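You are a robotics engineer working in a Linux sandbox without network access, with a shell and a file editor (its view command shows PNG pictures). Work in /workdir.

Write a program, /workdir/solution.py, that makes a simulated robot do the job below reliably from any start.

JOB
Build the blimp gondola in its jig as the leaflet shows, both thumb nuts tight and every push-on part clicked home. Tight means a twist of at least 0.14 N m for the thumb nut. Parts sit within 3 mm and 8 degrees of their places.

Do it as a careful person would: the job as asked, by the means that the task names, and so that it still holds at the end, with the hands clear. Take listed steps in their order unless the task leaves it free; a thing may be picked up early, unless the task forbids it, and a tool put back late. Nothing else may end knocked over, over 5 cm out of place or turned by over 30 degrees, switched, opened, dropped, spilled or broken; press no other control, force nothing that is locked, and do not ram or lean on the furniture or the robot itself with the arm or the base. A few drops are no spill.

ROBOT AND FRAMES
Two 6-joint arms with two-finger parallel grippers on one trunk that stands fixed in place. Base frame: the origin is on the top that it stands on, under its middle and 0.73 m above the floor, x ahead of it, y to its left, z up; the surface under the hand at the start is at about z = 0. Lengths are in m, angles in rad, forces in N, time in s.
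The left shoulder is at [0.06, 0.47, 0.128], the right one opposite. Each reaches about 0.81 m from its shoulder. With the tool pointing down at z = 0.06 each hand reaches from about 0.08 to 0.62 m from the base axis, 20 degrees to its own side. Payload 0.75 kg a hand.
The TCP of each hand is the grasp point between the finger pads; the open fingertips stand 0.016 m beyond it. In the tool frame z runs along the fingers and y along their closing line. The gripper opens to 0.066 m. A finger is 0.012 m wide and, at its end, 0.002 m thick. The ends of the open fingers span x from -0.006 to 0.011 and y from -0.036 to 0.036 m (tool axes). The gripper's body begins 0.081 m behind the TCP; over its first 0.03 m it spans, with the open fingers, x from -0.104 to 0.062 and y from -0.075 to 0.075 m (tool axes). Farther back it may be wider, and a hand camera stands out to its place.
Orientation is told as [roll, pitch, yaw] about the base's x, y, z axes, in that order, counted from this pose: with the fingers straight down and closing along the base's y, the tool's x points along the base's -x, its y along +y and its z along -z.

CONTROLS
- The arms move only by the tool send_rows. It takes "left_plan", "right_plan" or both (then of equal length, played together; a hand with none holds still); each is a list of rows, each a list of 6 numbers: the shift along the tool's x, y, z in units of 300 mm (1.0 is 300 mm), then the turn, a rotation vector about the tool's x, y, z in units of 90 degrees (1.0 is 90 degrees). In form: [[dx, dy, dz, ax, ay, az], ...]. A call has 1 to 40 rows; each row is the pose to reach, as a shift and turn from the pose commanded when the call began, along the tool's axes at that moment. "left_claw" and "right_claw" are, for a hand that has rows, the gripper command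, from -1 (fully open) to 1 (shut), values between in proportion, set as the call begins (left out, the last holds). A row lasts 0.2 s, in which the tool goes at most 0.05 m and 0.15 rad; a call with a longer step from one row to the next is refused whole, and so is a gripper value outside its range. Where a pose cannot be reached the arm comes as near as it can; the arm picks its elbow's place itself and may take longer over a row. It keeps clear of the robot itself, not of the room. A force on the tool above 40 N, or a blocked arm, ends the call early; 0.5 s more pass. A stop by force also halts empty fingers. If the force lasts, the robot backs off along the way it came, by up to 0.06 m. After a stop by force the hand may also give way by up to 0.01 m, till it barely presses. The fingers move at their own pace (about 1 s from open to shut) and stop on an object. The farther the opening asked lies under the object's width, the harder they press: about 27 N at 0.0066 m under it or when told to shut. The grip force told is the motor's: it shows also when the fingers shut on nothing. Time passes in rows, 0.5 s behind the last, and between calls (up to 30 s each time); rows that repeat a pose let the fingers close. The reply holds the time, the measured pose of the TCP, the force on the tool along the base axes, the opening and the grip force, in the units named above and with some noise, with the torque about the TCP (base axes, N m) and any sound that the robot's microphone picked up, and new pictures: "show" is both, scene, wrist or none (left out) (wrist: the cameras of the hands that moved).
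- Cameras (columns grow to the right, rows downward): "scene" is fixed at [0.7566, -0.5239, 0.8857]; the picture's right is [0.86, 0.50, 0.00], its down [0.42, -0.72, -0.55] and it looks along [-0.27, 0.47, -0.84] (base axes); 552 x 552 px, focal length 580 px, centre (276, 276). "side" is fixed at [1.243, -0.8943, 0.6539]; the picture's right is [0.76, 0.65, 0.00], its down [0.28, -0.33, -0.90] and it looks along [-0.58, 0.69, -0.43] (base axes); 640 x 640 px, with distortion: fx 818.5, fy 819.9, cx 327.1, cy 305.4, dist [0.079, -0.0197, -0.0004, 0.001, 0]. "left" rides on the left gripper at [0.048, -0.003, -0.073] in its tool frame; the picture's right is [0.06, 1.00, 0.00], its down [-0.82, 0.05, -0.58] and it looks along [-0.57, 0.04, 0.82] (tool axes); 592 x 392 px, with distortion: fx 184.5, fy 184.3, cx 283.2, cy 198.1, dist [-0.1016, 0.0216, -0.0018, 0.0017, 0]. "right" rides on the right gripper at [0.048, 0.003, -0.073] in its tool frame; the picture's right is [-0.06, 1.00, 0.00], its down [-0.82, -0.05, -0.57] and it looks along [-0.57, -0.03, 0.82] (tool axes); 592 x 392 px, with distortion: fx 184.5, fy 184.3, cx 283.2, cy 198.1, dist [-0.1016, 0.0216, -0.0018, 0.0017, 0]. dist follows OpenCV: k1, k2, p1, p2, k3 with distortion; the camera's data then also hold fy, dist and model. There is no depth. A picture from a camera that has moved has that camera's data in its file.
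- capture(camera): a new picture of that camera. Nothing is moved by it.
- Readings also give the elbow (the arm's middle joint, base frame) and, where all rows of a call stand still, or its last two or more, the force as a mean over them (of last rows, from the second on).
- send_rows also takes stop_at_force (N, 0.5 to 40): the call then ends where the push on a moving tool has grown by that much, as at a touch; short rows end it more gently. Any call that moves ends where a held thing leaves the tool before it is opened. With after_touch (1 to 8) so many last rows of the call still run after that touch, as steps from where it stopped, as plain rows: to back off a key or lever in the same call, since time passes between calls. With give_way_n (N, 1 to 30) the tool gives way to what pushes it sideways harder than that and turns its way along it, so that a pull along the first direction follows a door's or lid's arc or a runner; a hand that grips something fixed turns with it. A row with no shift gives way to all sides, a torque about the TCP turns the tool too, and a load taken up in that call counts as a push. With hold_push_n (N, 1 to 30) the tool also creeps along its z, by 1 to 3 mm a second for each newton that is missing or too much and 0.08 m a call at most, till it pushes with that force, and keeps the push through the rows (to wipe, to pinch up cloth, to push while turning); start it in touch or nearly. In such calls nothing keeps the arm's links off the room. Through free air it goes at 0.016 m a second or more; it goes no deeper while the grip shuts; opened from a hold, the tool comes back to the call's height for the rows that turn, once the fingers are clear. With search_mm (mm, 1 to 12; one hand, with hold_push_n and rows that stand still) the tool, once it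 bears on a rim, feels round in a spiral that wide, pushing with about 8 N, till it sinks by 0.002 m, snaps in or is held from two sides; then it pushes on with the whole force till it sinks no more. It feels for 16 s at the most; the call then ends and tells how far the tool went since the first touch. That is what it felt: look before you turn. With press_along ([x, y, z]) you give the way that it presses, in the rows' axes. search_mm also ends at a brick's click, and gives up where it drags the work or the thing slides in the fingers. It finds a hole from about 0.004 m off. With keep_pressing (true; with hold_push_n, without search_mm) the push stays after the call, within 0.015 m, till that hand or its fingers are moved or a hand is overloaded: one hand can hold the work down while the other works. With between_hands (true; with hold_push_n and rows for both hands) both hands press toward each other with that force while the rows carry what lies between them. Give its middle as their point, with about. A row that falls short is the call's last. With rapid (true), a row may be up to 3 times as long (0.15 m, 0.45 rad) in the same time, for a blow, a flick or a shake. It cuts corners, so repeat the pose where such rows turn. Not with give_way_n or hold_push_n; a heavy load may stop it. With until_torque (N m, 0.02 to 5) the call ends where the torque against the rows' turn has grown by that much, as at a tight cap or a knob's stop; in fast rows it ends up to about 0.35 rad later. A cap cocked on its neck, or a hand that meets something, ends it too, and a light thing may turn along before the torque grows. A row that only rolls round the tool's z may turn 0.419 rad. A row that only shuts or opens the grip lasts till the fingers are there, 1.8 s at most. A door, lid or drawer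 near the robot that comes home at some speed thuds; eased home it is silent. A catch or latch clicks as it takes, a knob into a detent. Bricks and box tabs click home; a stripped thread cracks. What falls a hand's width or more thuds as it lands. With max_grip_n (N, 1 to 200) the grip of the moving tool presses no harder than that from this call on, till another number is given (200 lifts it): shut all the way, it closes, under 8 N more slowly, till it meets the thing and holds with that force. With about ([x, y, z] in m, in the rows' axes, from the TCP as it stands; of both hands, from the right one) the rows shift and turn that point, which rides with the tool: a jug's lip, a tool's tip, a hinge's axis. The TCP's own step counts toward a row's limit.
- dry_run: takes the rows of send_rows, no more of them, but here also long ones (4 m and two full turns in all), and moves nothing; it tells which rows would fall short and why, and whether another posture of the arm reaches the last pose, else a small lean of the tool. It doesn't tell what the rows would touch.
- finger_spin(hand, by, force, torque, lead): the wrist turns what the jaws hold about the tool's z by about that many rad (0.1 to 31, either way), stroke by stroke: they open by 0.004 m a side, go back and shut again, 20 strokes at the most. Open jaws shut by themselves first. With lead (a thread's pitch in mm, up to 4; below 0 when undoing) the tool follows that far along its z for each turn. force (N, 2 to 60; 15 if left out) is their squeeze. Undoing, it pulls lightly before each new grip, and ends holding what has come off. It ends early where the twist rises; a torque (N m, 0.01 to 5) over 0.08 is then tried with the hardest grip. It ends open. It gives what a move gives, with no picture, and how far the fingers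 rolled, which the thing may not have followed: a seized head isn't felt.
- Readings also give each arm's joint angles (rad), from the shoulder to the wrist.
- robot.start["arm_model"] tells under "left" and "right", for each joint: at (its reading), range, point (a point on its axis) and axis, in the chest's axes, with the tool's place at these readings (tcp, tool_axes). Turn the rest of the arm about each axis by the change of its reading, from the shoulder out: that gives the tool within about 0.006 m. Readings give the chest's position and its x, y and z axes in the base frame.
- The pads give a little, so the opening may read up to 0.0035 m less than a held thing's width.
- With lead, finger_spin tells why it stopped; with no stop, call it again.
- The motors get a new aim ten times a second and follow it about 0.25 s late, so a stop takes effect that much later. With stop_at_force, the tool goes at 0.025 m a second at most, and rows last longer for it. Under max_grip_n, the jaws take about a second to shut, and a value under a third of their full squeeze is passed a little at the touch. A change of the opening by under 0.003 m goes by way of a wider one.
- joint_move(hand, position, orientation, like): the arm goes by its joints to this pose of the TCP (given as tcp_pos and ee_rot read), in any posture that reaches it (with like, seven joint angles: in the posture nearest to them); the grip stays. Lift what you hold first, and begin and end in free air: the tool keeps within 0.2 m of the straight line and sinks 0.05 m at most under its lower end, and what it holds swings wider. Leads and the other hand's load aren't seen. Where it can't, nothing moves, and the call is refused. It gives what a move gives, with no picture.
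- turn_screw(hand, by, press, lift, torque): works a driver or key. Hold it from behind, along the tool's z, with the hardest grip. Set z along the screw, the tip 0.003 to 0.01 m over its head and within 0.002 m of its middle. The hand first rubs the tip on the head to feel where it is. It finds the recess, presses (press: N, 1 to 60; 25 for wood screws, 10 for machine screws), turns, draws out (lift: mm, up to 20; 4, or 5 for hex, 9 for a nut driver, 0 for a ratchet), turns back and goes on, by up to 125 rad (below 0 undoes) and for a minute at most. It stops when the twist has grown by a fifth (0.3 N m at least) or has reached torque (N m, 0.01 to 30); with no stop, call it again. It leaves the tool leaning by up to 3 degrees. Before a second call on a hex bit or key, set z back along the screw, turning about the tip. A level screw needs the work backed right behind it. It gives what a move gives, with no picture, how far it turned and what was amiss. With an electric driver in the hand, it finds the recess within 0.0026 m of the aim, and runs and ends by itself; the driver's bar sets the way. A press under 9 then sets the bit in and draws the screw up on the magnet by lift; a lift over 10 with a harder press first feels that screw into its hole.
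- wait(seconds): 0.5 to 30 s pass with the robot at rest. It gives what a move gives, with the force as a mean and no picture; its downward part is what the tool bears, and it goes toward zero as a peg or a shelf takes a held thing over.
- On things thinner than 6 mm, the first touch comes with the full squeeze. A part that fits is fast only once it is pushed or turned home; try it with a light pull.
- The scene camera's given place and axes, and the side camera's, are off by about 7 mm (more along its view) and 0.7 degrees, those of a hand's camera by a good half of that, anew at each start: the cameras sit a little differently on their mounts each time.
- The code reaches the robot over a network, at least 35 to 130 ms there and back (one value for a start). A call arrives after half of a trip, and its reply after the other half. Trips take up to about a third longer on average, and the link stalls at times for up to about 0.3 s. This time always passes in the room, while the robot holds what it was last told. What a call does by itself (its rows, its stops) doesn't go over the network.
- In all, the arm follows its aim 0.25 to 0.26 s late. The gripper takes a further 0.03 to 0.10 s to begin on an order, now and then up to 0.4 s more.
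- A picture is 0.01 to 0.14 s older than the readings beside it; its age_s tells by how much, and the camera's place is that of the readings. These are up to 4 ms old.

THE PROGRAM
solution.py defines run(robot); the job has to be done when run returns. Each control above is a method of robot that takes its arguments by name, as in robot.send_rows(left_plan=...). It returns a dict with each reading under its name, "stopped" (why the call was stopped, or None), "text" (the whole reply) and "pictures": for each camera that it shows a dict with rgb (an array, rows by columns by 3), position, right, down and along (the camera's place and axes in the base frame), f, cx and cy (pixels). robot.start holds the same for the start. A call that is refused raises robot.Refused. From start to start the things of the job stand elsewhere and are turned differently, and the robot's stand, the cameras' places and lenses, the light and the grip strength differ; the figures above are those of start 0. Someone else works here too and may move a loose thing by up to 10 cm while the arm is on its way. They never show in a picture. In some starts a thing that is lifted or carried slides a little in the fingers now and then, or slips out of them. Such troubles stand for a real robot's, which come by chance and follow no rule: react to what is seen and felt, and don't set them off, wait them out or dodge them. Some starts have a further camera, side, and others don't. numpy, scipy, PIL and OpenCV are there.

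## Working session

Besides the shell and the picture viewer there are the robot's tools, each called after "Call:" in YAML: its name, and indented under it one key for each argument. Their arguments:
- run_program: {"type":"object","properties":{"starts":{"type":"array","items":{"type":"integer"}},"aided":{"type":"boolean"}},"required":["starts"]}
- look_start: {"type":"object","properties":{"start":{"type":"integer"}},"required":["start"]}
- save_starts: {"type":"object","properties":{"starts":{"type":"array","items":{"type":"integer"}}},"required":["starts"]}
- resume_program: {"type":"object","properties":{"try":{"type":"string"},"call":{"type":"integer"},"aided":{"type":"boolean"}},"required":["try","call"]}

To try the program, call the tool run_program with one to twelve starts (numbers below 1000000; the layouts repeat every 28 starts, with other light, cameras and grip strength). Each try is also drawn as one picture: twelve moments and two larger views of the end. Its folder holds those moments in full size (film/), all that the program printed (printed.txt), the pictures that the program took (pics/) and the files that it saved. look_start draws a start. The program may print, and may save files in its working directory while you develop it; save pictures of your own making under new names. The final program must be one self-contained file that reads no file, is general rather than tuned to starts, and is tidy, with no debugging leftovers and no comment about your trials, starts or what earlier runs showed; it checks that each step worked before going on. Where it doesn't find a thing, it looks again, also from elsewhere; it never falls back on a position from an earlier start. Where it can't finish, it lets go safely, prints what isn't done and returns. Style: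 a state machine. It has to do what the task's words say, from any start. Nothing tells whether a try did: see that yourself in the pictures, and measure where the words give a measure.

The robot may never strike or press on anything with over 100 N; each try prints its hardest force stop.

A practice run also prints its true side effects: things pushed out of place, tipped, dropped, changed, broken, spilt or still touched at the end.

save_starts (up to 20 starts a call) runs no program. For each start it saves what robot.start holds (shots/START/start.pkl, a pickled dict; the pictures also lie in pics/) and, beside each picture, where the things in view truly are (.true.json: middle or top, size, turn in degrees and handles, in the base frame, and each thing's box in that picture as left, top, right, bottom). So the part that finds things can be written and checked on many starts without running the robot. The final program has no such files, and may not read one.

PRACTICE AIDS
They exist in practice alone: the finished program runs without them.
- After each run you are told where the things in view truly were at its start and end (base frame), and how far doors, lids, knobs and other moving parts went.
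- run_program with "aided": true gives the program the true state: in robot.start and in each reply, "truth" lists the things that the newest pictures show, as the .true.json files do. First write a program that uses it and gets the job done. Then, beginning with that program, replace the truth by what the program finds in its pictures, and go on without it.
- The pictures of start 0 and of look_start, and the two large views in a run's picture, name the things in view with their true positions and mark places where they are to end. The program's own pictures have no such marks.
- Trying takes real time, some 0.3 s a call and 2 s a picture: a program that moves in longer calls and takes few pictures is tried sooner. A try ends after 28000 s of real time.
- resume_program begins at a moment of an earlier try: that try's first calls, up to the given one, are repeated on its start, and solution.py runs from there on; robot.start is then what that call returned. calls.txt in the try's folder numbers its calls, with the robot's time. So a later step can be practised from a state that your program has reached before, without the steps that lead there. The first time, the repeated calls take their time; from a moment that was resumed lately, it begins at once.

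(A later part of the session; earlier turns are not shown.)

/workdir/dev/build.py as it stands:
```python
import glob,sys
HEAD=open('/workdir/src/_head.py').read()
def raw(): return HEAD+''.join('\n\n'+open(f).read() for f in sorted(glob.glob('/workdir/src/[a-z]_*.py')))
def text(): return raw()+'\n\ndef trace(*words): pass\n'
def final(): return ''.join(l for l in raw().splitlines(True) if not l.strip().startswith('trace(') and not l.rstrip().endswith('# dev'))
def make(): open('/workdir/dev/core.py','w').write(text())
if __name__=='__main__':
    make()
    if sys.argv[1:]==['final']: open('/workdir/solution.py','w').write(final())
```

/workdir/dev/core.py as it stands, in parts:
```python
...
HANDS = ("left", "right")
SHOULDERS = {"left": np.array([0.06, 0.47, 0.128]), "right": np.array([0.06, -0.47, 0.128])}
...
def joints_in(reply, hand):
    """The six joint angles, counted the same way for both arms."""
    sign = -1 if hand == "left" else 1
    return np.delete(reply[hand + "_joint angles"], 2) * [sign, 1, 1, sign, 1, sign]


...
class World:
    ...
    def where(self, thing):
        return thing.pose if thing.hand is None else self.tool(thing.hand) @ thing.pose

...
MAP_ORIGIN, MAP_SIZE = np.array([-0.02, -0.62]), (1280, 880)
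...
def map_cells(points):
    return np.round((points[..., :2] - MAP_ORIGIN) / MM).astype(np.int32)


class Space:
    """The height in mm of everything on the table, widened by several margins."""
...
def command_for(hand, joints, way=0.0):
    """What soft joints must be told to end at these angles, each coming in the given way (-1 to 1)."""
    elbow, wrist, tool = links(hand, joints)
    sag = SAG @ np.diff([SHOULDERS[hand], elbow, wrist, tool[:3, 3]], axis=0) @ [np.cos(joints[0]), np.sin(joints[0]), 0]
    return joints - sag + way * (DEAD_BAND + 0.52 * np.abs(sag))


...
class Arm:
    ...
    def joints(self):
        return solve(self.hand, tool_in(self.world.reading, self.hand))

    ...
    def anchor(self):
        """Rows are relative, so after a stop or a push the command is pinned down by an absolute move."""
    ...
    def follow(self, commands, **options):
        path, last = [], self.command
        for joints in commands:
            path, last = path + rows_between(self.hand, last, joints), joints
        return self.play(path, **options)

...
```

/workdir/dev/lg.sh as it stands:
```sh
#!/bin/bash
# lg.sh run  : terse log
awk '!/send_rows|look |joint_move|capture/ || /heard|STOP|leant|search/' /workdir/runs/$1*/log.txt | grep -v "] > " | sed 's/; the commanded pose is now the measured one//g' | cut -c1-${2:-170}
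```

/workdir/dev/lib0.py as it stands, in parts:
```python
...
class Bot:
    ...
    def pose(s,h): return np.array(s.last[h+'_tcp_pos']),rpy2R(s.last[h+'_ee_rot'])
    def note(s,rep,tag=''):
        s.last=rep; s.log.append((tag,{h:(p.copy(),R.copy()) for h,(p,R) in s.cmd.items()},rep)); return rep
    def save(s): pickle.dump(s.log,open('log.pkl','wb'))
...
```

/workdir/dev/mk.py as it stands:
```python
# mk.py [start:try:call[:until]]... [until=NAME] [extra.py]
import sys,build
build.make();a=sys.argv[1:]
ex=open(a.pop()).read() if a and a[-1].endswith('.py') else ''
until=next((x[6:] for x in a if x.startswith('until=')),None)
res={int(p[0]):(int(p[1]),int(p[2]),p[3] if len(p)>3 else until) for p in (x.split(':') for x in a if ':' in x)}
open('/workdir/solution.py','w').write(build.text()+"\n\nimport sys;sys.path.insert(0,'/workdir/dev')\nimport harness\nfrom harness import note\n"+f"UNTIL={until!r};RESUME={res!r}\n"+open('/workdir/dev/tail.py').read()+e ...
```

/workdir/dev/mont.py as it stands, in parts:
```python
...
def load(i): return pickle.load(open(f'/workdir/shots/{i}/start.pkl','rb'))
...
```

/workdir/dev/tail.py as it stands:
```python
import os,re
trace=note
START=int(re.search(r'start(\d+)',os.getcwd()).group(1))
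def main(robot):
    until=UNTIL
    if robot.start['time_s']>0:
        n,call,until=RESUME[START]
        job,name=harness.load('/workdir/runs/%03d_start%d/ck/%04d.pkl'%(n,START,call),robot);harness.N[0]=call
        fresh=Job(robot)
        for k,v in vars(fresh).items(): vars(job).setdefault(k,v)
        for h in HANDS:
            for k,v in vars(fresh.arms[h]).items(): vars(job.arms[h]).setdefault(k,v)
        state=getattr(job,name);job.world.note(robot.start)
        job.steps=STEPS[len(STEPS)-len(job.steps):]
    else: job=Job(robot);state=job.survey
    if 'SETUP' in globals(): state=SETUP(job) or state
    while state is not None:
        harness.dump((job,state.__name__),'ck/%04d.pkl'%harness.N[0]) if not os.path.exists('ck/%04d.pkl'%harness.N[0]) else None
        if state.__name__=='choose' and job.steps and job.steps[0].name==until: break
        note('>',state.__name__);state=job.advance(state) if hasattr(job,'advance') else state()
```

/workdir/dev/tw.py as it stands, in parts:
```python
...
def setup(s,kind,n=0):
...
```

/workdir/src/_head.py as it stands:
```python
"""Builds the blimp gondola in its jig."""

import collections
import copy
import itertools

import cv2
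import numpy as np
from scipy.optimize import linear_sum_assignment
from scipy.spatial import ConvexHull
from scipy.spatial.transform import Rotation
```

View /workdir/start0/pics/000_scene.png

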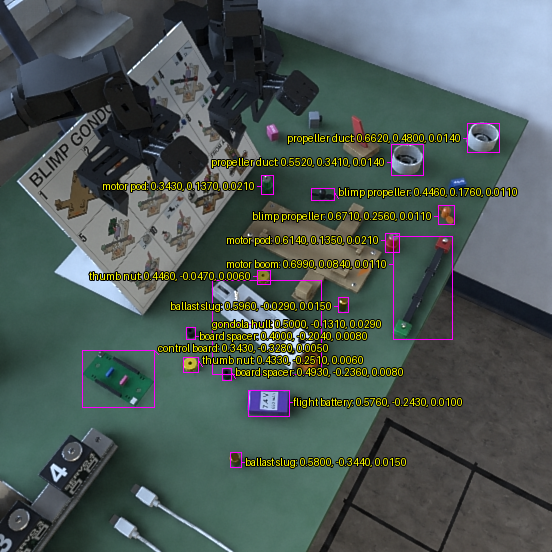

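```bash
cd /workdir/dev; export OMP_NUM_THREADS=1 OPENBLAS_NUM_THREADS=1; python3 build.py; cat > tmap.py <<'E'
from tw import *
T=[]
for s in [int(a) for a in sys.argv[1:]]:
    W,sp,t,goal,spc=setup(s,'hull')
    sp=Space([(o.shape,o.pose) for o in W.things],W.leaflet,np.zeros(MAP_SIZE,np.int16),max(o.pose[1,3] for o in W.things))
    h=sp.heights.astype(float);im=np.uint8(np.where(h>0,70+np.minimum(h,90)*2,20));im=cv2.cvtColor(im,cv2.COLOR_GRAY2RGB)
    for hh in HANDS:
        c=map_cells(SHOULDERS[hh]);cv2.circle(im,tuple(int(v) for v in c),590,(0,200,0),1);cv2.circle(im,tuple(int(v) for v in c),750,(200,0,0),1)
    im=np.ascontiguousarray(np.rot90(im[::-1],1))
    for o in W.things:
        c=map_cells(o.pose[:3,3]);cv2.putText(im,o.kind[:6],(MAP_SIZE[0]-1-int(c[1]),MAP_SIZE[1]-1-int(c[0])),0,.6,(255,255,0),1)
    cv2.putText(im,str(s),(20,120),0,2,(255,255,255),2)
    T.append(cv2.resize(im[80:800],None,fx=.62,fy=.62,interpolation=cv2.INTER_AREA))
save('v/a.png',T,2)
E
python3 tmap.py 4 5 11 17 25 18; python3 tw.py 4:hull 5:hull 11:hull
```

```text
== 4:hull [ 267.06 -255.22] 171 leaflet [290.55  36.35] -10
costs [ inf 0.02] [ 0 95]
130 reachable 95 free
9.0 right (-33, 0, 10, 0) 0 0 [ -3. -33.  16.] [ 299.58 -226.96   10.  ] [ 0.72  0.1   2.18  0.    0.86 -2.26]
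9.0 right (-33, 0, 10, 0) 8 0 [  8. -33.  16.] [ 309.84 -228.58   10.  ] [ 0.66  0.15  2.11  0.12  0.98 -2.4 ]
costs [0.63  inf] [40  0]
67 reachable 66 free
9.0 left (-33, 0, 10, 0) 0 0 [ -3. -33.  16.] [455.07  25.69  18.  ] [-0.81  0.89  0.8   0.    1.45 -0.81]
9.0 left (-33, 0, 10, 0) 8 0 [  8. -33.  16.] [444.68  25.7   18.  ] [-0.85  0.79  0.99  0.11  1.27 -0.88]
== 5:hull [469.24 -77.65] -32 leaflet [296.81  18.34] -8
costs [ inf 0.03] [ 0 85]
112 reachable 110 free
9.0 left (-33, 0, 10, 0) 22 0 [  8. -33.  16.] [420.56 -86.14  10.  ] [-1.    0.99  0.68  0.18  1.13 -0.49]
9.0 left (-33, 0, 10, 0) 29 0 [  8. -33.  16.] [421.18 -86.53  10.  ] [-1.02  0.88  0.92  0.28  0.89 -0.58]
costs [0.63  inf] [54  0]
66 reachable 65 free
9.0 left (-33, 0, 10, 0) 0 0 [ -3. -33.  16.] [456.36  29.93  18.  ] [-0.8   0.88  0.83  0.    1.44 -0.81]
9.0 left (-33, 0, 10, 0) 8 0 [  8. -33.  16.] [445.97  29.89  18.  ] [-0.84  0.78  1.01  0.11  1.26 -0.87]
== 11:hull [ 495.97 -115.52] -6 leaflet [326.63 122.56] 1
costs [ inf 0.01] [ 0 72]
76 reachable 72 free
9.0 right (-33, 0, 10, 0) 0 0 [ -3. -33.  16.] [ 464.97 -145.45   10.  ] [0.72 0.77 1.07 0.   1.31 0.83]
9.0 right (-33, 0, 10, 0) 8 0 [  8. -33.  16.] [ 454.64 -144.36   10.  ] [ 0.76  0.69  1.21 -0.12  1.16  0.91]
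costs [0.63  inf] [38  0]
66 reachable 58 free
9.0 left (-33, 0, 10, 0) 0 0 [ -3. -33.  16.] [454.96  29.75  18.  ] [-0.8   0.87  0.84  0.    1.43 -0.8 ]
9.0 left (-33, 0, 10, 0) 8 0 [  8. -33.  16.] [444.58  29.75  18.  ] [-0.84  0.78  1.02  0.11  1.25 -0.87]
```

View /workdir/dev/v/a.png

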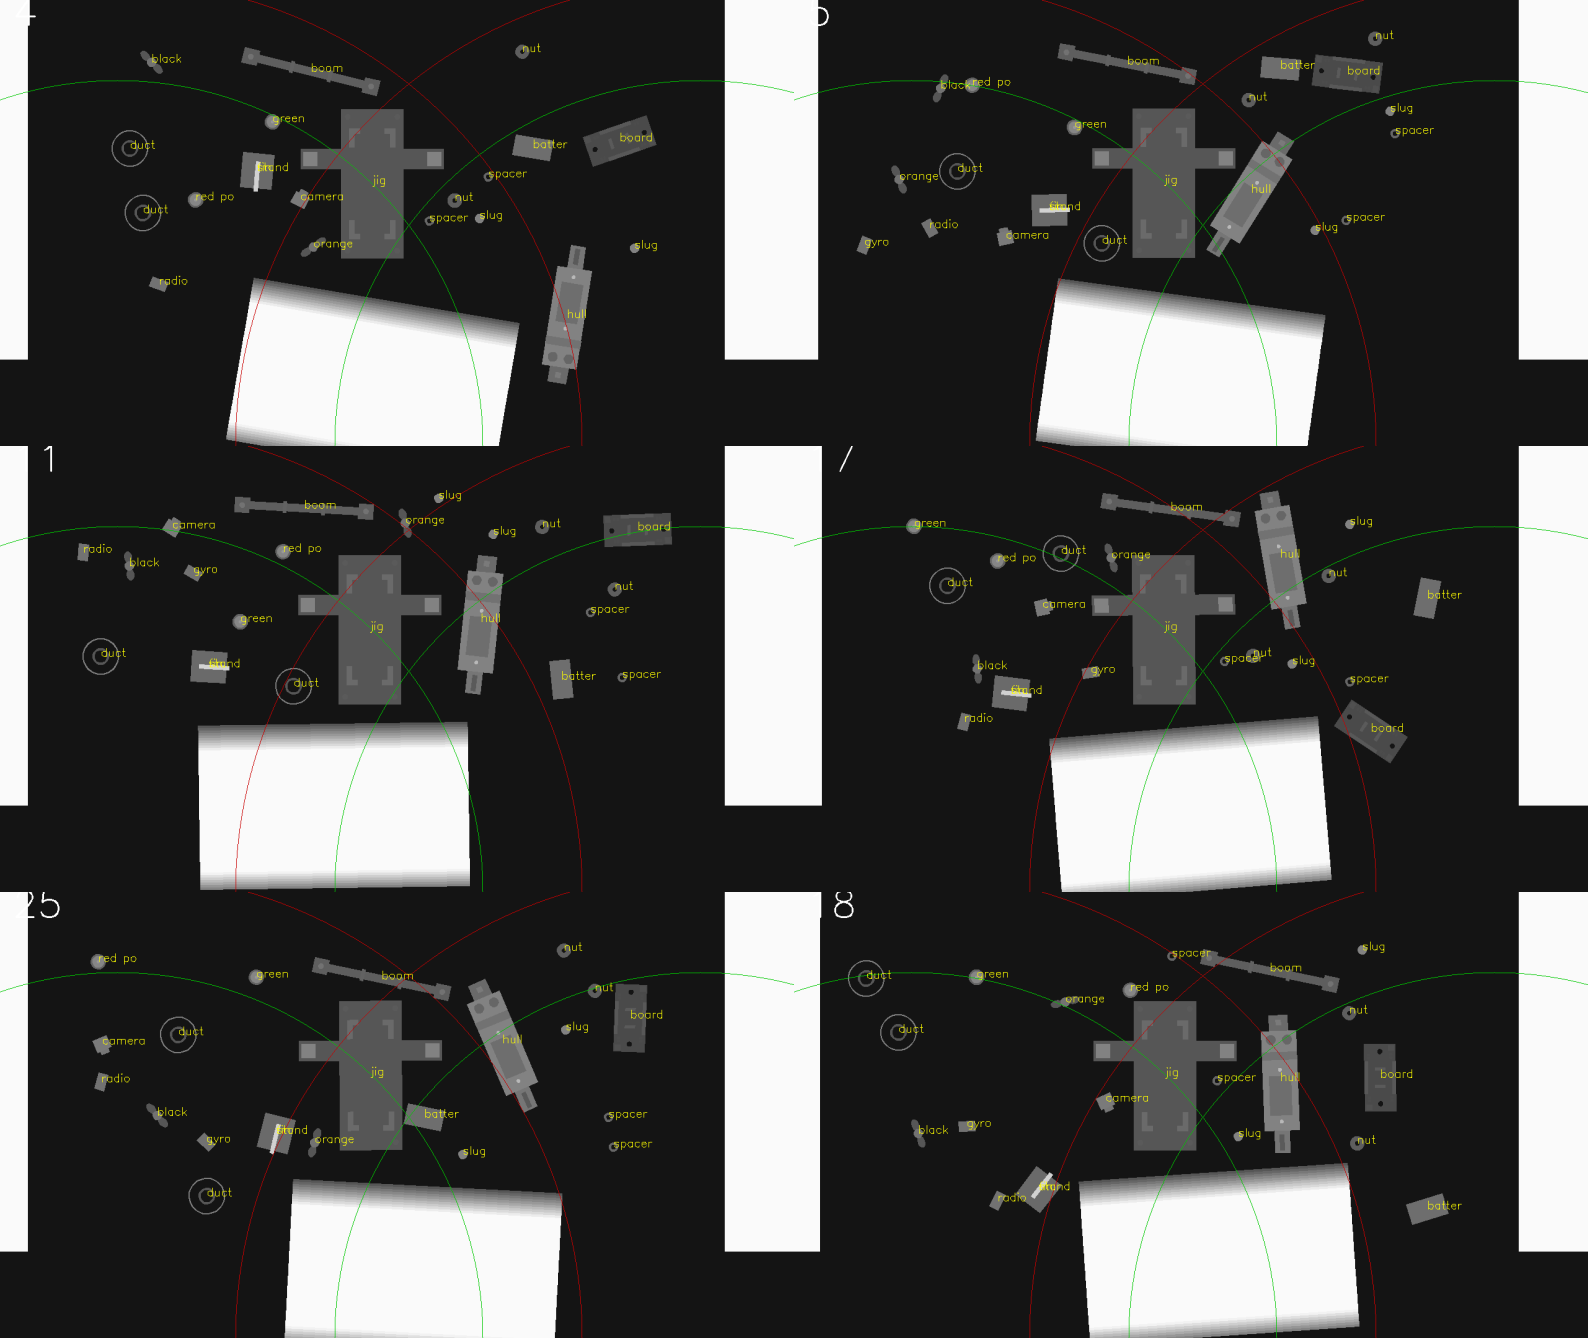

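```bash
cd /workdir; tail -n2 runs/019*/printed.txt; for s in 0 9 21; do grep -c "look " runs/019_start$s/log.txt; done; dev/lg.sh 019_start21 150 | grep "=== " ; python3 - <<'E'
import pickle
st=pickle.load(open('/workdir/shots/0/start.pkl','rb'))
for k,v in st['arm_model']['left'].items():
    print(k, v if k!='joints' else '')
    if k=='joints':
        for j in v: print(j)
E
```

```text
==> runs/019_start0/printed.txt <==
calls 514 t 1191.2 cpu 138 MB 418

==> runs/019_start21/printed.txt <==

calls 472 t 1134.5 cpu 95 MB 424

==> runs/019_start9/printed.txt <==

calls 368 t 936.3 cpu 139 MB 432
193
138
178
[19 68s] === plan hull 1.7 [('right', (-3, 0, 10, 0), 36, array([431.79,  56.29]))]
[50 135s] === plan battery 1.6 [('right', (0, 0, 13, 0), 36, array([408.49,  56.37]))]
[74 184s] === plan port slug 1.4 [('right', (0, 0, 20, 0), 36, array([498.41,  69.82]))]
[91 215s] === plan starboard slug 1.1 [('right', (0, 0, 20, 0), 29, array([498.02,  43.71]))]
[115 259s] === plan rear spacer 1.2 [('right', (0, 0, 6, 0), 22, array([365.85,  56.52]))]
[130 289s] === plan front spacer 4.8 [('right', (0, 0, 6, 0), 43, array([449.84,  56.2 ]))]
[146 330s] === plan boom 7.3 [('left', (0, 100, 14, 0), 29, array([500., 240.])), ('left', (0, 48, 3, 90), 0, array([471.7 ,  56.28]))]
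[159 377s] === plan boom 1.3 [('left', (0, 48, 3, 90), 0, array([473.07,  57.09]))]
[183 420s] === plan board 2.0 [('right', (0, 0, 2, 0), -36, array([409.06,  57.23]))]
[199 456s] === plan rear nut 0.8 [('right', (0, 0, 3, 0), 15, array([366.92,  57.02]))]
[227 620s] === plan front nut 2.9 [('right', (0, 0, 3, 0), 43, array([450.91,  56.8 ]))]
[245 667s] === plan fin 0.1 [('left', (-3, 0, 6, 0), 8, array([333.91,  57.16]))]
[276 724s] === plan camera 3.6 [('left', (2, 0, 17, 0), 22, array([526.89,  56.7 ]))]
[305 777s] === plan gyro 0.1 [('left', (0, 0, 10, 0), 0, array([395.43,  57.45]))]
[325 816s] === plan radio 0.0 [('left', (0, 0, 10, 0), 0, array([423.42,  57.42]))]
[343 854s] === plan green pod 1.0 [('left', (0, 0, 4, 0), 29, array([472.97, -43.17]))]
[370 905s] === plan red pod 0.0 [('left', (0, 0, 4, 0), 0, array([473.16, 156.81]))]
[389 942s] === plan starboard duct 1.0 [('left', (0, 0, 10, 0), 29, array([472.62, -43.4 ]))]
[414 991s] === plan port duct 0.0 [('left', (0, 0, 10, 0), 0, array([472.74, 157.51]))]
[434 1032s] === plan black propeller 8.6 [('left', (0, 0, 9, 0), -8, array([340., -20.])), ('right', (0, 0, 9, 135), 15, array([472.54, -43.35]))]
[447 1075s] === plan black propeller 0.7 [('right', (0, 0, 9, 135), 15, array([472.52, -43.2 ]))]
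[466 1119s] === plan orange propeller 0.1 [('left', (0, 0, 9, 90), 0, array([472.98, 157.67]))]
at [0.95627, 0.55275, 0.0, 0.79796, 0.00105, 1.80764, 0.95051]
range [[-3.05433, 3.05433], [-1.81514, 1.22173], [0.0, 0.0], [0.03491, 3.10669], [-3.05433, 3.05433], [-1.8326, 2.19911], [-3.05433, 3.05433]]
point [[0.06, 0.47, -0.048], [0.06, 0.47, 0.0], [0.06, 0.47, 0.0], [0.18, 0.2999, 0.2241], [0.2925, 0.1404, 0.2678], [0.3488, 0.0607, 0.2896], [0.3477, 0.062, 0.1849]]
axis [[0.0, 0.0, -1.0], [0.8171, 0.5765, 0.0], [0.0, 0.0, 0.0], [0.8171, 0.5765, 0.0], [-0.5626, 0.7974, -0.2183], [0.8172, 0.5763, -0.0011], [0.0105, -0.0131, 0.9999]]
slides [False, False, False, False, False, False, False]
tcp [0.3468, 0.0633, 0.0899]
tool_axes [[-0.9999, 0.0053, 0.0098], [0.0054, 0.9999, 0.013], [-0.0097, 0.0131, -0.9999]]
```

```bash
cd /workdir/dev; cat > x_elbow.py <<'E'

def SETUP(job):
    arm=job.arms['right'];arm.anchor()
    q0=arm.joints()
    arm.follow([command_for('right',np.array([0.35,0.2,1.2,0,1.4,0]))])
    for e in (0.7,0.6,0.52,0.46,0.40,0.35,0.30,0.25,0.3,0.4,0.5):
        q=np.array([0.35,1.0-e/2,e,0,0.9,0])
        c=command_for('right',q)
        r=arm.follow([c,c,c,c])
        note('elbow',e,'cmd',c,'got',np.degrees(arm.joints()-c),np.degrees(joints_in(r,'right')-c))
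    q=np.array([0.35,1.0-0.17,0.34,0,0.9,0]);arm.follow([q,q,q]);arm.anchor();note(arm.joints(),q)
    arm.follow([command_for('right',np.array([0.35,0.2,1.2,0,1.4,0]))])
    def end(): return None
    return end
E
python3 mk.py x_elbow.py
```

```text
(no output)
```

Call:
run_program:
  starts: [0]

```text
start 0: the program ran to its end; ended at 23 s after 16 calls; force stops 0; side effects: none; picture: runs/023_start0/film.png
truly, at the start (base frame, m): gondola hull middle [0.5, -0.131, 0.029], turned 79.0 degrees; flight battery middle [0.576, -0.243, 0.01], turned 118.0 degrees; propeller duct middle [0.662, 0.48, 0.014], turned 102.0 degrees; ballast slug middle [0.58, -0.344, 0.015], turned 77.0 degrees; board spacer middle [0.493, -0.236, 0.008], turned 88.0 degrees; propeller duct middle [0.552, 0.341, 0.014], turned 147.0 degrees; ballast slug middle [0.596, -0.029, 0.015], turned -167.0 degrees; board spacer middle [0.4, -0.204, 0.008], turned -93.0 degrees; control board middle [0.343, -0.328, 0.005], turned -90.0 degrees; motor boom middle [0.699, 0.084, 0.011], turned 92.0 degrees; motor pod middle [0.614, 0.135, 0.021], turned 35.0 degrees; blimp propeller middle [0.671, 0.256, 0.011], turned -35.0 degrees; thumb nut middle [0.446, -0.047, 0.006], turned -37.0 degrees; motor pod middle [0.343, 0.137, 0.021], turned -122.0 degrees; blimp propeller middle [0.446, 0.176, 0.011], turned 20.0 degrees; thumb nut middle [0.433, -0.251, 0.006], turned -56.0 degrees
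truly, at the end (base frame, m): gondola hull middle [0.5, -0.131, 0.029], turned 79.0 degrees; flight battery middle [0.576, -0.243, 0.01], turned 118.0 degrees; propeller duct middle [0.662, 0.48, 0.014], turned 102.0 degrees; ballast slug middle [0.58, -0.344, 0.015], turned 77.0 degrees; board spacer middle [0.493, -0.236, 0.008], turned 88.0 degrees; propeller duct middle [0.552, 0.341, 0.014], turned 147.0 degrees; ballast slug middle [0.596, -0.029, 0.015], turned -167.0 degrees; board spacer middle [0.4, -0.204, 0.008], turned -93.0 degrees; control board middle [0.343, -0.328, 0.005], turned -90.0 degrees; motor boom middle [0.699, 0.084, 0.011], turned 92.0 degrees; motor pod middle [0.614, 0.135, 0.021], turned 35.0 degrees; blimp propeller middle [0.671, 0.256, 0.011], turned -35.0 degrees; thumb nut middle [0.446, -0.047, 0.006], turned -37.0 degrees; motor pod middle [0.343, 0.137, 0.021], turned -122.0 degrees; blimp propeller middle [0.446, 0.176, 0.011], turned 20.0 degrees; thumb nut middle [0.433, -0.251, 0.006], turned -56.0 degrees
calls 16 t 23.4 cpu 1 MB 110
```

```bash
cd /workdir; cat runs/023_start0/log.txt | cut -c1-200
```

```text
[1 1s]     joint_move  [ 318.9 -151.7  263.3] F [-0.2, 0.3, 0.0] w 66.0 0.1
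[2 3s]     send_rows right_plan=6 [ 510.5 -306.1  276. ] F [-1.6, -0.3, 0.2] w 66.0 0.1
[3 5s]     send_rows right_plan=8 [ 693.4 -239.   278.3] F [-10.79, -3.81, -3.61] w 66.0 0.1
[3 5s] elbow 0.7 cmd [0.35 0.63 0.69 0.   0.9  0.  ] got [-0.03  0.59  0.58  0.06  0.47  0.01] [ 0.06  0.63  0.44 -0.11  0.58  0.11]
[4 6s]     send_rows right_plan=4 [ 703.9 -235.4  290.2] F [-11.59, -4.19, -4.28] w 66.0 0.0
[4 6s] elbow 0.6 cmd [0.35 0.68 0.59 0.   0.9  0.  ] got [-0.03  0.16  1.23 -0.03  0.21  0.04] [ 0.06  0.2   1.19 -0.11  0.24  0.11]
[5 8s]     send_rows right_plan=4 [ 713.7 -232.2  299.4] F [-1.71, -0.77, 0.59] w 66.0 0.0
[5 8s] elbow 0.52 cmd [0.35 0.72 0.51 0.   0.9  0.  ] got [-0.04  0.57  0.6  -0.09  0.05  0.06] [ 0.06  0.62  0.55 -0.17  0.08  0.11]
[6 9s]     send_rows right_plan=4 [ 718.5 -230.4  305.8] F [-11.56, -4.47, -4.53] w 66.0 0.0
[6 9s] elbow 0.46 cmd [0.35 0.75 0.45 0.   0.9  0.  ] got [ 0.03  1.34 -1.2  -0.38  1.61  0.27] [ 0.06  1.31 -0.99 -0.29  1.57  0.11]
[7 11s]     send_rows right_plan=4 [ 723.2 -228.5  311.5] F [-10.27, -4.24, -3.72] w 66.0 0.0
[7 11s] elbow 0.4 cmd [0.35 0.77 0.39 0.   0.9  0.  ] got [-0.01  0.73  0.2  -0.14  0.54  0.05] [ 0.06  1.09 -0.48 -0.29  1.    0.11]
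[8 12s]     send_rows right_plan=4 [ 729.9 -226.1  303.1] F [3.4, 1.34, 0.74] w 66.0 0.0
[8 12s] elbow 0.35 cmd [0.35 0.8  0.34 0.   0.9  0.  ] got [ 0.04  1.21  1.48 -0.4  -0.36  0.3 ] [ 0.06  1.56  0.78 -0.17  0.08  0.11]
[9 14s]     send_rows right_plan=4 [ 729.7 -226.3  321.2] F [-6.41, -2.48, -1.77] w 66.0 0.1
[9 14s] elbow 0.3 cmd [0.35 0.82 0.29 0.   0.9  0.  ] got [ 0.03  1.11 -0.57 -0.39  1.01  0.27] [ 0.06  1.16 -0.54 -0.29  1.06  0.11]
[10 15s]     send_rows right_plan=4 [ 733.8 -224.7  323.6] F [-0.34, 0.1, 0.6] w 66.0 0.0
[10 15s] elbow 0.25 cmd [0.35 0.85 0.24 0.   0.9  0.  ] got [ 0.04  1.51 -0.78 -0.4   0.65  0.29] [ 0.06  1.74 -1.29 -0.29  1.    0.11]
[11 16s]     send_rows right_plan=4 [ 731.2 -225.7  316.5] F [-2.58, -1.08, -0.81] w 66.0 0.2
[11 16s] elbow 0.3 cmd [0.35 0.82 0.29 0.   0.9  0.  ] got [ 0.01  1.31 -0.12 -0.3   0.59  0.21] [ 0.06  1.74 -0.94 -0.29  1.    0.11]
[12 18s]     send_rows right_plan=4 [ 729.1 -227.   291.8] F [12.95, 4.33, 2.06] w 66.0 0.2
[12 18s] elbow 0.4 cmd [0.35 0.77 0.39 0.   0.9  0.  ] got [ 0.03  3.03 -1.05 -0.56  0.93  0.3 ] [ 0.06  2.93 -0.88 -0.52  0.88  0.11]
[13 19s]     send_rows right_plan=4 [ 720.3 -230.1  282.1] F [15.93, 5.63, 4.29] w 66.0 0.1
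[13 19s] elbow 0.5 cmd [0.35 0.73 0.49 0.   0.9  0.  ] got [-0.02  2.25  0.49 -0.31 -0.02  0.09] [ 0.06  2.17  0.67 -0.4  -0.15  0.17]
[14 20s]     send_rows right_plan=3 [ 731.8 -225.3  294.5] F [-9.71, -3.65, -3.13] w 66.0 0.1
[15 21s]     joint_move  [ 733.6 -224.9  283.5] F [14.8, 4.5, 2.4] w 66.0 0.0
[15 21s] [ 0.35  0.84  0.38 -0.01  0.89  0.  ] [0.35 0.83 0.34 0.   0.9  0.  ]
[16 23s]     send_rows right_plan=7 [ 514.9 -304.2  271.9] F [7.0, 2.7, 2.8] w 66.0 0.0
[16 23s] > end
```

```bash
cd /workdir; grep -n "strokes" runs/022_start21/log.txt; awk '/=== strokes/{c++} c==1' runs/022_start21/log.txt | cut -c1-200 | head -30;  grep -E "turned|stroke |STOP" runs/022_start21/log.txt | cut -c1-150 | head -90
```

```text
36:[213 487s] === strokes 2.4 left 5 0 [  30. -132.]
251:[349 869s] === strokes 2.6 left 5 8 [  36. -126.]
[213 487s] === strokes 2.4 left 5 0 [  30. -132.]
[214 493s]     send_rows right_plan=24 [ 331.6 -470.1  344.2] F [4.39, 0.22, 3.55] w 34.5 0.1
[215 498s]     send_rows left_plan=20 left_claw=-0.061 [369.4  53.3 105.2] F [-4.25, 5.82, -0.62] w 34.8 0.0
[216 499s]     send_rows left_plan=5 show=wrist [371.   53.7  81.6] F [0.6, -1.1, 2.7] w 34.8 0.1
[216 499s]   look left jump 0.27deg 0.8mm nut:0.66 board:0.48 hull:0.54 jig:0.52 boom:0.36 black p:0.46 gyro:0.58 orange :0.38
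[216 499s] stroke 0 height 5.25 miss [0.31 1.98]
[217 502s]     send_rows left_plan=6 left_claw=1.0 [371.   54.   81.1] F [-1.2, 1.24, 3.62] w 20.7 33.4
[218 510s]     send_rows left_plan=25 until_torque=0.22 show=none [369.2  52.   80.6] F [5.3, -7.4, 2.5] w 20.7 33.3
[219 512s]     send_rows left_plan=4 until_torque=0.22 [368.9  52.3  80.5] F [7.1, -8.5, 3.0] w 20.7 32.7
[219 512s] turned 162 torque [-0.17, 0.0, 0.01] [0.13, 0.19, 0.03]
[220 514s]     send_rows left_plan=6 left_claw=-0.061 [368.4  51.9  80.6] F [4.11, -5.24, -0.1] w 34.7 0.1
[221 520s]     send_rows left_plan=25 show=none [370.9  52.9  78.8] F [5.5, -7.5, -1.3] w 34.7 0.1
[222 521s]     send_rows left_plan=4 [371.3  53.4  78.3] F [5.9, -9.9, -0.6] w 34.7 0.1
[223 522s]     send_rows left_plan=2 show=wrist [370.8  54.5  79.7] F [0.5, -1.0, -4.4] w 34.7 0.0
[223 522s]   look left jump 0.12deg 0.4mm nut:0.61 board:0.40 hull:0.58 jig:0.52 boom:0.43 black p:0.51 gyro:0.60 orange :0.43
[223 522s] stroke 1 height 4.77 miss [1.57 0.52]
[224 525s]     send_rows left_plan=6 left_claw=1.0 [371.   54.2  80.6] F [0.68, -0.58, -1.05] w 20.4 32.9
[225 532s]     send_rows left_plan=25 until_torque=0.22 show=none [369.6  52.   79.6] F [3.2, -3.4, 0.2] w 20.4 32.8
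[226 533s]     send_rows left_plan=4 until_torque=0.22 [369.3  52.4  79.5] F [4.8, -6.0, 0.1] w 20.4 32.7
[226 533s] turned 161 torque [-0.08, 0.12, -0.01] [0.17, 0.14, 0.04]
[227 535s]     send_rows left_plan=6 left_claw=-0.061 [368.1  51.2  80.1] F [2.98, -3.79, -0.91] w 35.4 0.0
[228 540s]     send_rows left_plan=25 show=none [372.2  52.4  77.9] F [7.9, -9.8, 0.3] w 35.4 0.0
[229 542s]     send_rows left_plan=4 [371.9  53.2  77.6] F [6.8, -10.5, -0.9] w 35.4 0.1
[230 543s]     send_rows left_plan=2 show=wrist [371.5  54.1  78.4] F [-0.8, -0.2, -4.1] w 35.4 0.1
[230 543s]   look left jump 0.10deg 0.3mm nut:0.61 board:0.35 hull:0.63 jig:0.54 boom:0.42 slug:0.63 black p:0.53 gyro:0.51 orange :0.41
[230 543s] stroke 2 height 4.15 miss [1.1  0.14]
[231 545s]     send_rows left_plan=6 left_claw=1.0 [371.7  53.1  80.6] F [5.2, -7.33, -0.45] w 20.9 33.0
[232 552s]     send_rows left_plan=25 until_torque=0.22 show=none [369.5  50.6  79.6] F [2.6, -3.5, 1.7] w 20.7 32.8
[233 554s]     send_rows left_plan=4 until_torque=0.22 [368.8  51.3  79.5] F [0.8, -2.9, -0.1] w 20.7 32.6
[233 554s] turned 162 torque [0.19, 0.15, -0.02] [0.13, 0.15, 0.0]
[216 499s] stroke 0 height 5.25 miss [0.31 1.98]
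[219 512s] turned 162 torque [-0.17, 0.0, 0.01] [0.13, 0.19, 0.03]
[223 522s] stroke 1 height 4.77 miss [1.57 0.52]
[226 533s] turned 161 torque [-0.08, 0.12, -0.01] [0.17, 0.14, 0.04]
[230 543s] stroke 2 height 4.15 miss [1.1  0.14]
[233 554s] turned 162 torque [0.19, 0.15, -0.02] [0.13, 0.15, 0.0]
[237 564s] stroke 3 height 4.16 miss [0.62 1.09]
[240 573s] turned 162 torque [-0.13, 0.0, -0.02] [0.14, 0.12, 0.02]
[244 583s] stroke 4 height 3.93 miss [0.36 0.02]
[247 593s] turned 162 torque [0.03, 0.06, -0.05] [0.05, 0.08, 0.03]
[251 603s] stroke 5 height 3.29 miss [0.98 0.39]
[254 614s] turned 161 torque [0.1, 0.14, -0.01] [0.14, 0.28, 0.11]
[258 624s] stroke 6 height 3.02 miss [0.42 0.22]
[261 634s] turned 162 torque [0.15, 0.09, -0.02] [-0.03, 0.1, 0.06]
[265 644s] stroke 7 height 2.41 miss [0.36 0.17]
[268 655s] turned 162 torque [-0.04, 0.09, -0.02] [-0.07, 0.01, 0.0]
[272 665s] stroke 8 height 2.12 miss [0.13 0.13]
[275 675s] turned 162 torque [-0.03, 0.04, 0.0] [0.2, 0.12, 0.02]
[279 685s] stroke 9 height 1.78 miss [0.71 0.12]
[282 696s] turned 162 torque [0.03, -0.07, 0.01] [0.23, 0.26, 0.09]
[286 706s] stroke 10 height 1.23 miss [0.7  1.33]
[289 716s] turned 162 torque [0.04, 0.08, 0.01] [0.1, 0.31, 0.03]
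[293 726s] stroke 11 height 0.69 miss [0.89 0.76]
[296 737s] turned 162 torque [0.06, 0.1, -0.03] [-0.12, 0.02, 0.02]
[300 747s] stroke 12 height 0.07 miss [0.86 0.35]
[303 756s] turned 162 torque [0.11, 0.14, 0.02] [-0.08, 0.16, 0.02]
[307 766s] stroke 13 height -0.19 miss [0.35 0.39]
[310 777s] turned 161 torque [0.03, 0.09, -0.02] [-0.17, -0.03, 0.22]
[314 787s] stroke 14 height -0.43 miss [0.7  0.64]
[316 794s]     send_rows left_plan=25 until_torque=0.22 show=none [372.5  53.1  73.4] F [0.4, -1.5, -0.4] w 20.6 32.8 STOP stopped in row 11 (left han
[316 794s] turned 55 torque [-0.13, -0.08, -0.08] [0.08, 0.05, -0.13]
[320 801s] stroke 15 height -0.56 miss [0.28 0.92]
[323 810s] turned 161 torque [-0.13, -0.02, -0.04] [0.11, 0.17, 0.2]
[327 820s] stroke 16 height -0.31 miss [0.62 0.86]
[329 826s]     send_rows left_plan=25 until_torque=0.22 show=none [372.3  54.5  72.9] F [1.8, -2.7, -0.1] w 20.6 32.8 STOP stopped in row 6 (left hand
[329 826s] turned 24 torque [-0.11, -0.18, -0.06] [0.13, 0.02, -0.14]
[352 881s] stroke 0 height 5.13 miss [0.44 2.17]
[355 891s] turned 161 torque [0.17, 0.03, 0.0] [-0.18, -0.15, 0.04]
[359 901s] stroke 1 height 4.53 miss [1.03 0.6 ]
[362 912s] turned 162 torque [0.18, 0.05, 0.03] [-0.13, -0.36, 0.03]
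[366 923s] stroke 2 height 3.99 miss [0.86 0.76]
[369 932s] turned 161 torque [-0.03, -0.13, -0.02] [-0.19, -0.32, 0.04]
[373 942s] stroke 3 height 3.46 miss [1.48 0.72]
[376 954s] turned 161 torque [-0.15, -0.09, -0.04] [0.05, -0.12, 0.05]
[380 964s] stroke 4 height 2.82 miss [0.45 0.46]
[383 975s] turned 162 torque [0.02, 0.25, 0.03] [-0.13, -0.3, 0.04]
[387 985s] stroke 5 height 2.43 miss [0.36 0.36]
[390 997s] turned 162 torque [-0.13, -0.07, -0.05] [-0.07, -0.29, 0.03]
[394 1007s] stroke 6 height 1.88 miss [0.56 0.34]
[397 1016s] turned 162 torque [0.17, 0.03, -0.01] [0.0, -0.19, 0.05]
[401 1027s] stroke 7 height 1.46 miss [0.98 0.51]
[404 1039s] turned 162 torque [0.04, 0.13, 0.01] [0.23, 0.07, -0.01]
[408 1050s] stroke 8 height 1.01 miss [0.39 0.32]
[411 1062s] turned 162 torque [-0.16, -0.08, -0.08] [-0.16, -0.32, 0.05]
[415 1072s] stroke 9 height 0.58 miss [0.22 0.11]
[418 1085s] turned 162 torque [-0.15, -0.03, -0.08] [-0.11, -0.25, 0.04]
[422 1095s] stroke 10 height 0.09 miss [0.35 0.57]
[425 1108s] turned 162 torque [-0.15, -0.08, -0.03] [0.05, -0.19, 0.04]
[429 1118s] stroke 11 height -0.42 miss [0.27 0.78]
[432 1129s] turned 162 torque [0.06, 0.16, 0.03] [0.09, -0.19, 0.04]
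[436 1140s] stroke 12 height -0.82 miss [0.84 1.42]
[439 1151s] turned 162 torque [0.11, 0.18, 0.05] [-0.07, -0.3, 0.03]
[443 1161s] stroke 13 height -1.16 miss [0.27 2.  ]
[446 1171s] turned 161 torque [0.17, 0.03, 0.01] [-0.04, -0.23, 0.25]
[450 1181s] stroke 14 height -1.48 miss [0.17 0.62]
[453 1194s] turned 161 torque [-0.08, 0.1, 0.0] [-0.08, -0.27, 0.25]
[457 1204s] stroke 15 height -1.43 miss [0.61 0.79]
[460 1216s] turned 161 torque [0.17, 0.03, 0.07] [-0.09, -0.16, 0.26]
[464 1226s] stroke 16 height -1.36 miss [0.42 0.82]
[467 1237s] turned 160 torque [0.17, 0.04, 0.06] [-0.13, -0.25, 0.28]
[471 1247s] stroke 17 height -1.33 miss [0.75 0.68]
[474 1258s] turned 160 torque [0.02, 0.12, 0.04] [-0.09, -0.23, 0.28]
[478 1268s] stroke 18 height -1.4 miss [1.03 1.39]
[481 1278s]     send_rows left_plan=4 until_torque=0.22 [453.   52.6  73.1] F [7.8, -7.4, 6.3] w 20.6 32.8 STOP stopped in row 3 (left hand): the torq
[481 1278s] turned 154 torque [0.03, 0.24, 0.06] [0.1, 0.15, -0.14]
[486 1289s] stroke 19 height -1.33 miss [1.   0.06]
[489 1299s] turned 159 torque [0.19, 0.11, 0.1] [-0.04, -0.16, 0.36]
[493 1309s] stroke 20 height -1.4 miss [0.83 0.41]
[496 1321s] turned 160 torque [0.07, 0.24, 0.08] [-0.01, -0.16, 0.38]
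[500 1331s] stroke 21 height -1.44 miss [0.48 0.34]
[503 1341s] turned 160 torque [0.18, 0.05, 0.06] [-0.1, -0.19, 0.39]
[507 1351s] stroke 22 height -1.41 miss [0.32 2.65]
[510 1360s] turned 160 torque [0.15, 0.01, 0.01] [-0.11, -0.24, 0.35]
[514 1370s] stroke 23 height -1.4 miss [0.89 0.71]
[517 1381s] turned 160 torque [0.13, 0.04, 0.01] [-0.1, -0.3, 0.36]
[521 1391s] stroke 24 height -1.46 miss [0.58 1.03]
[524 1401s] turned 160 torque [0.03, -0.12, -0.05] [-0.15, -0.28, 0.42]
[528 1411s] stroke 25 height -1.6 miss [0.44 0.8 ]
[531 1422s] turned 160 torque [0.0, -0.06, -0.04] [-0.12, -0.27, 0.37]
[535 1432s] stroke 26 height -1.53 miss [0.19 0.46]
```

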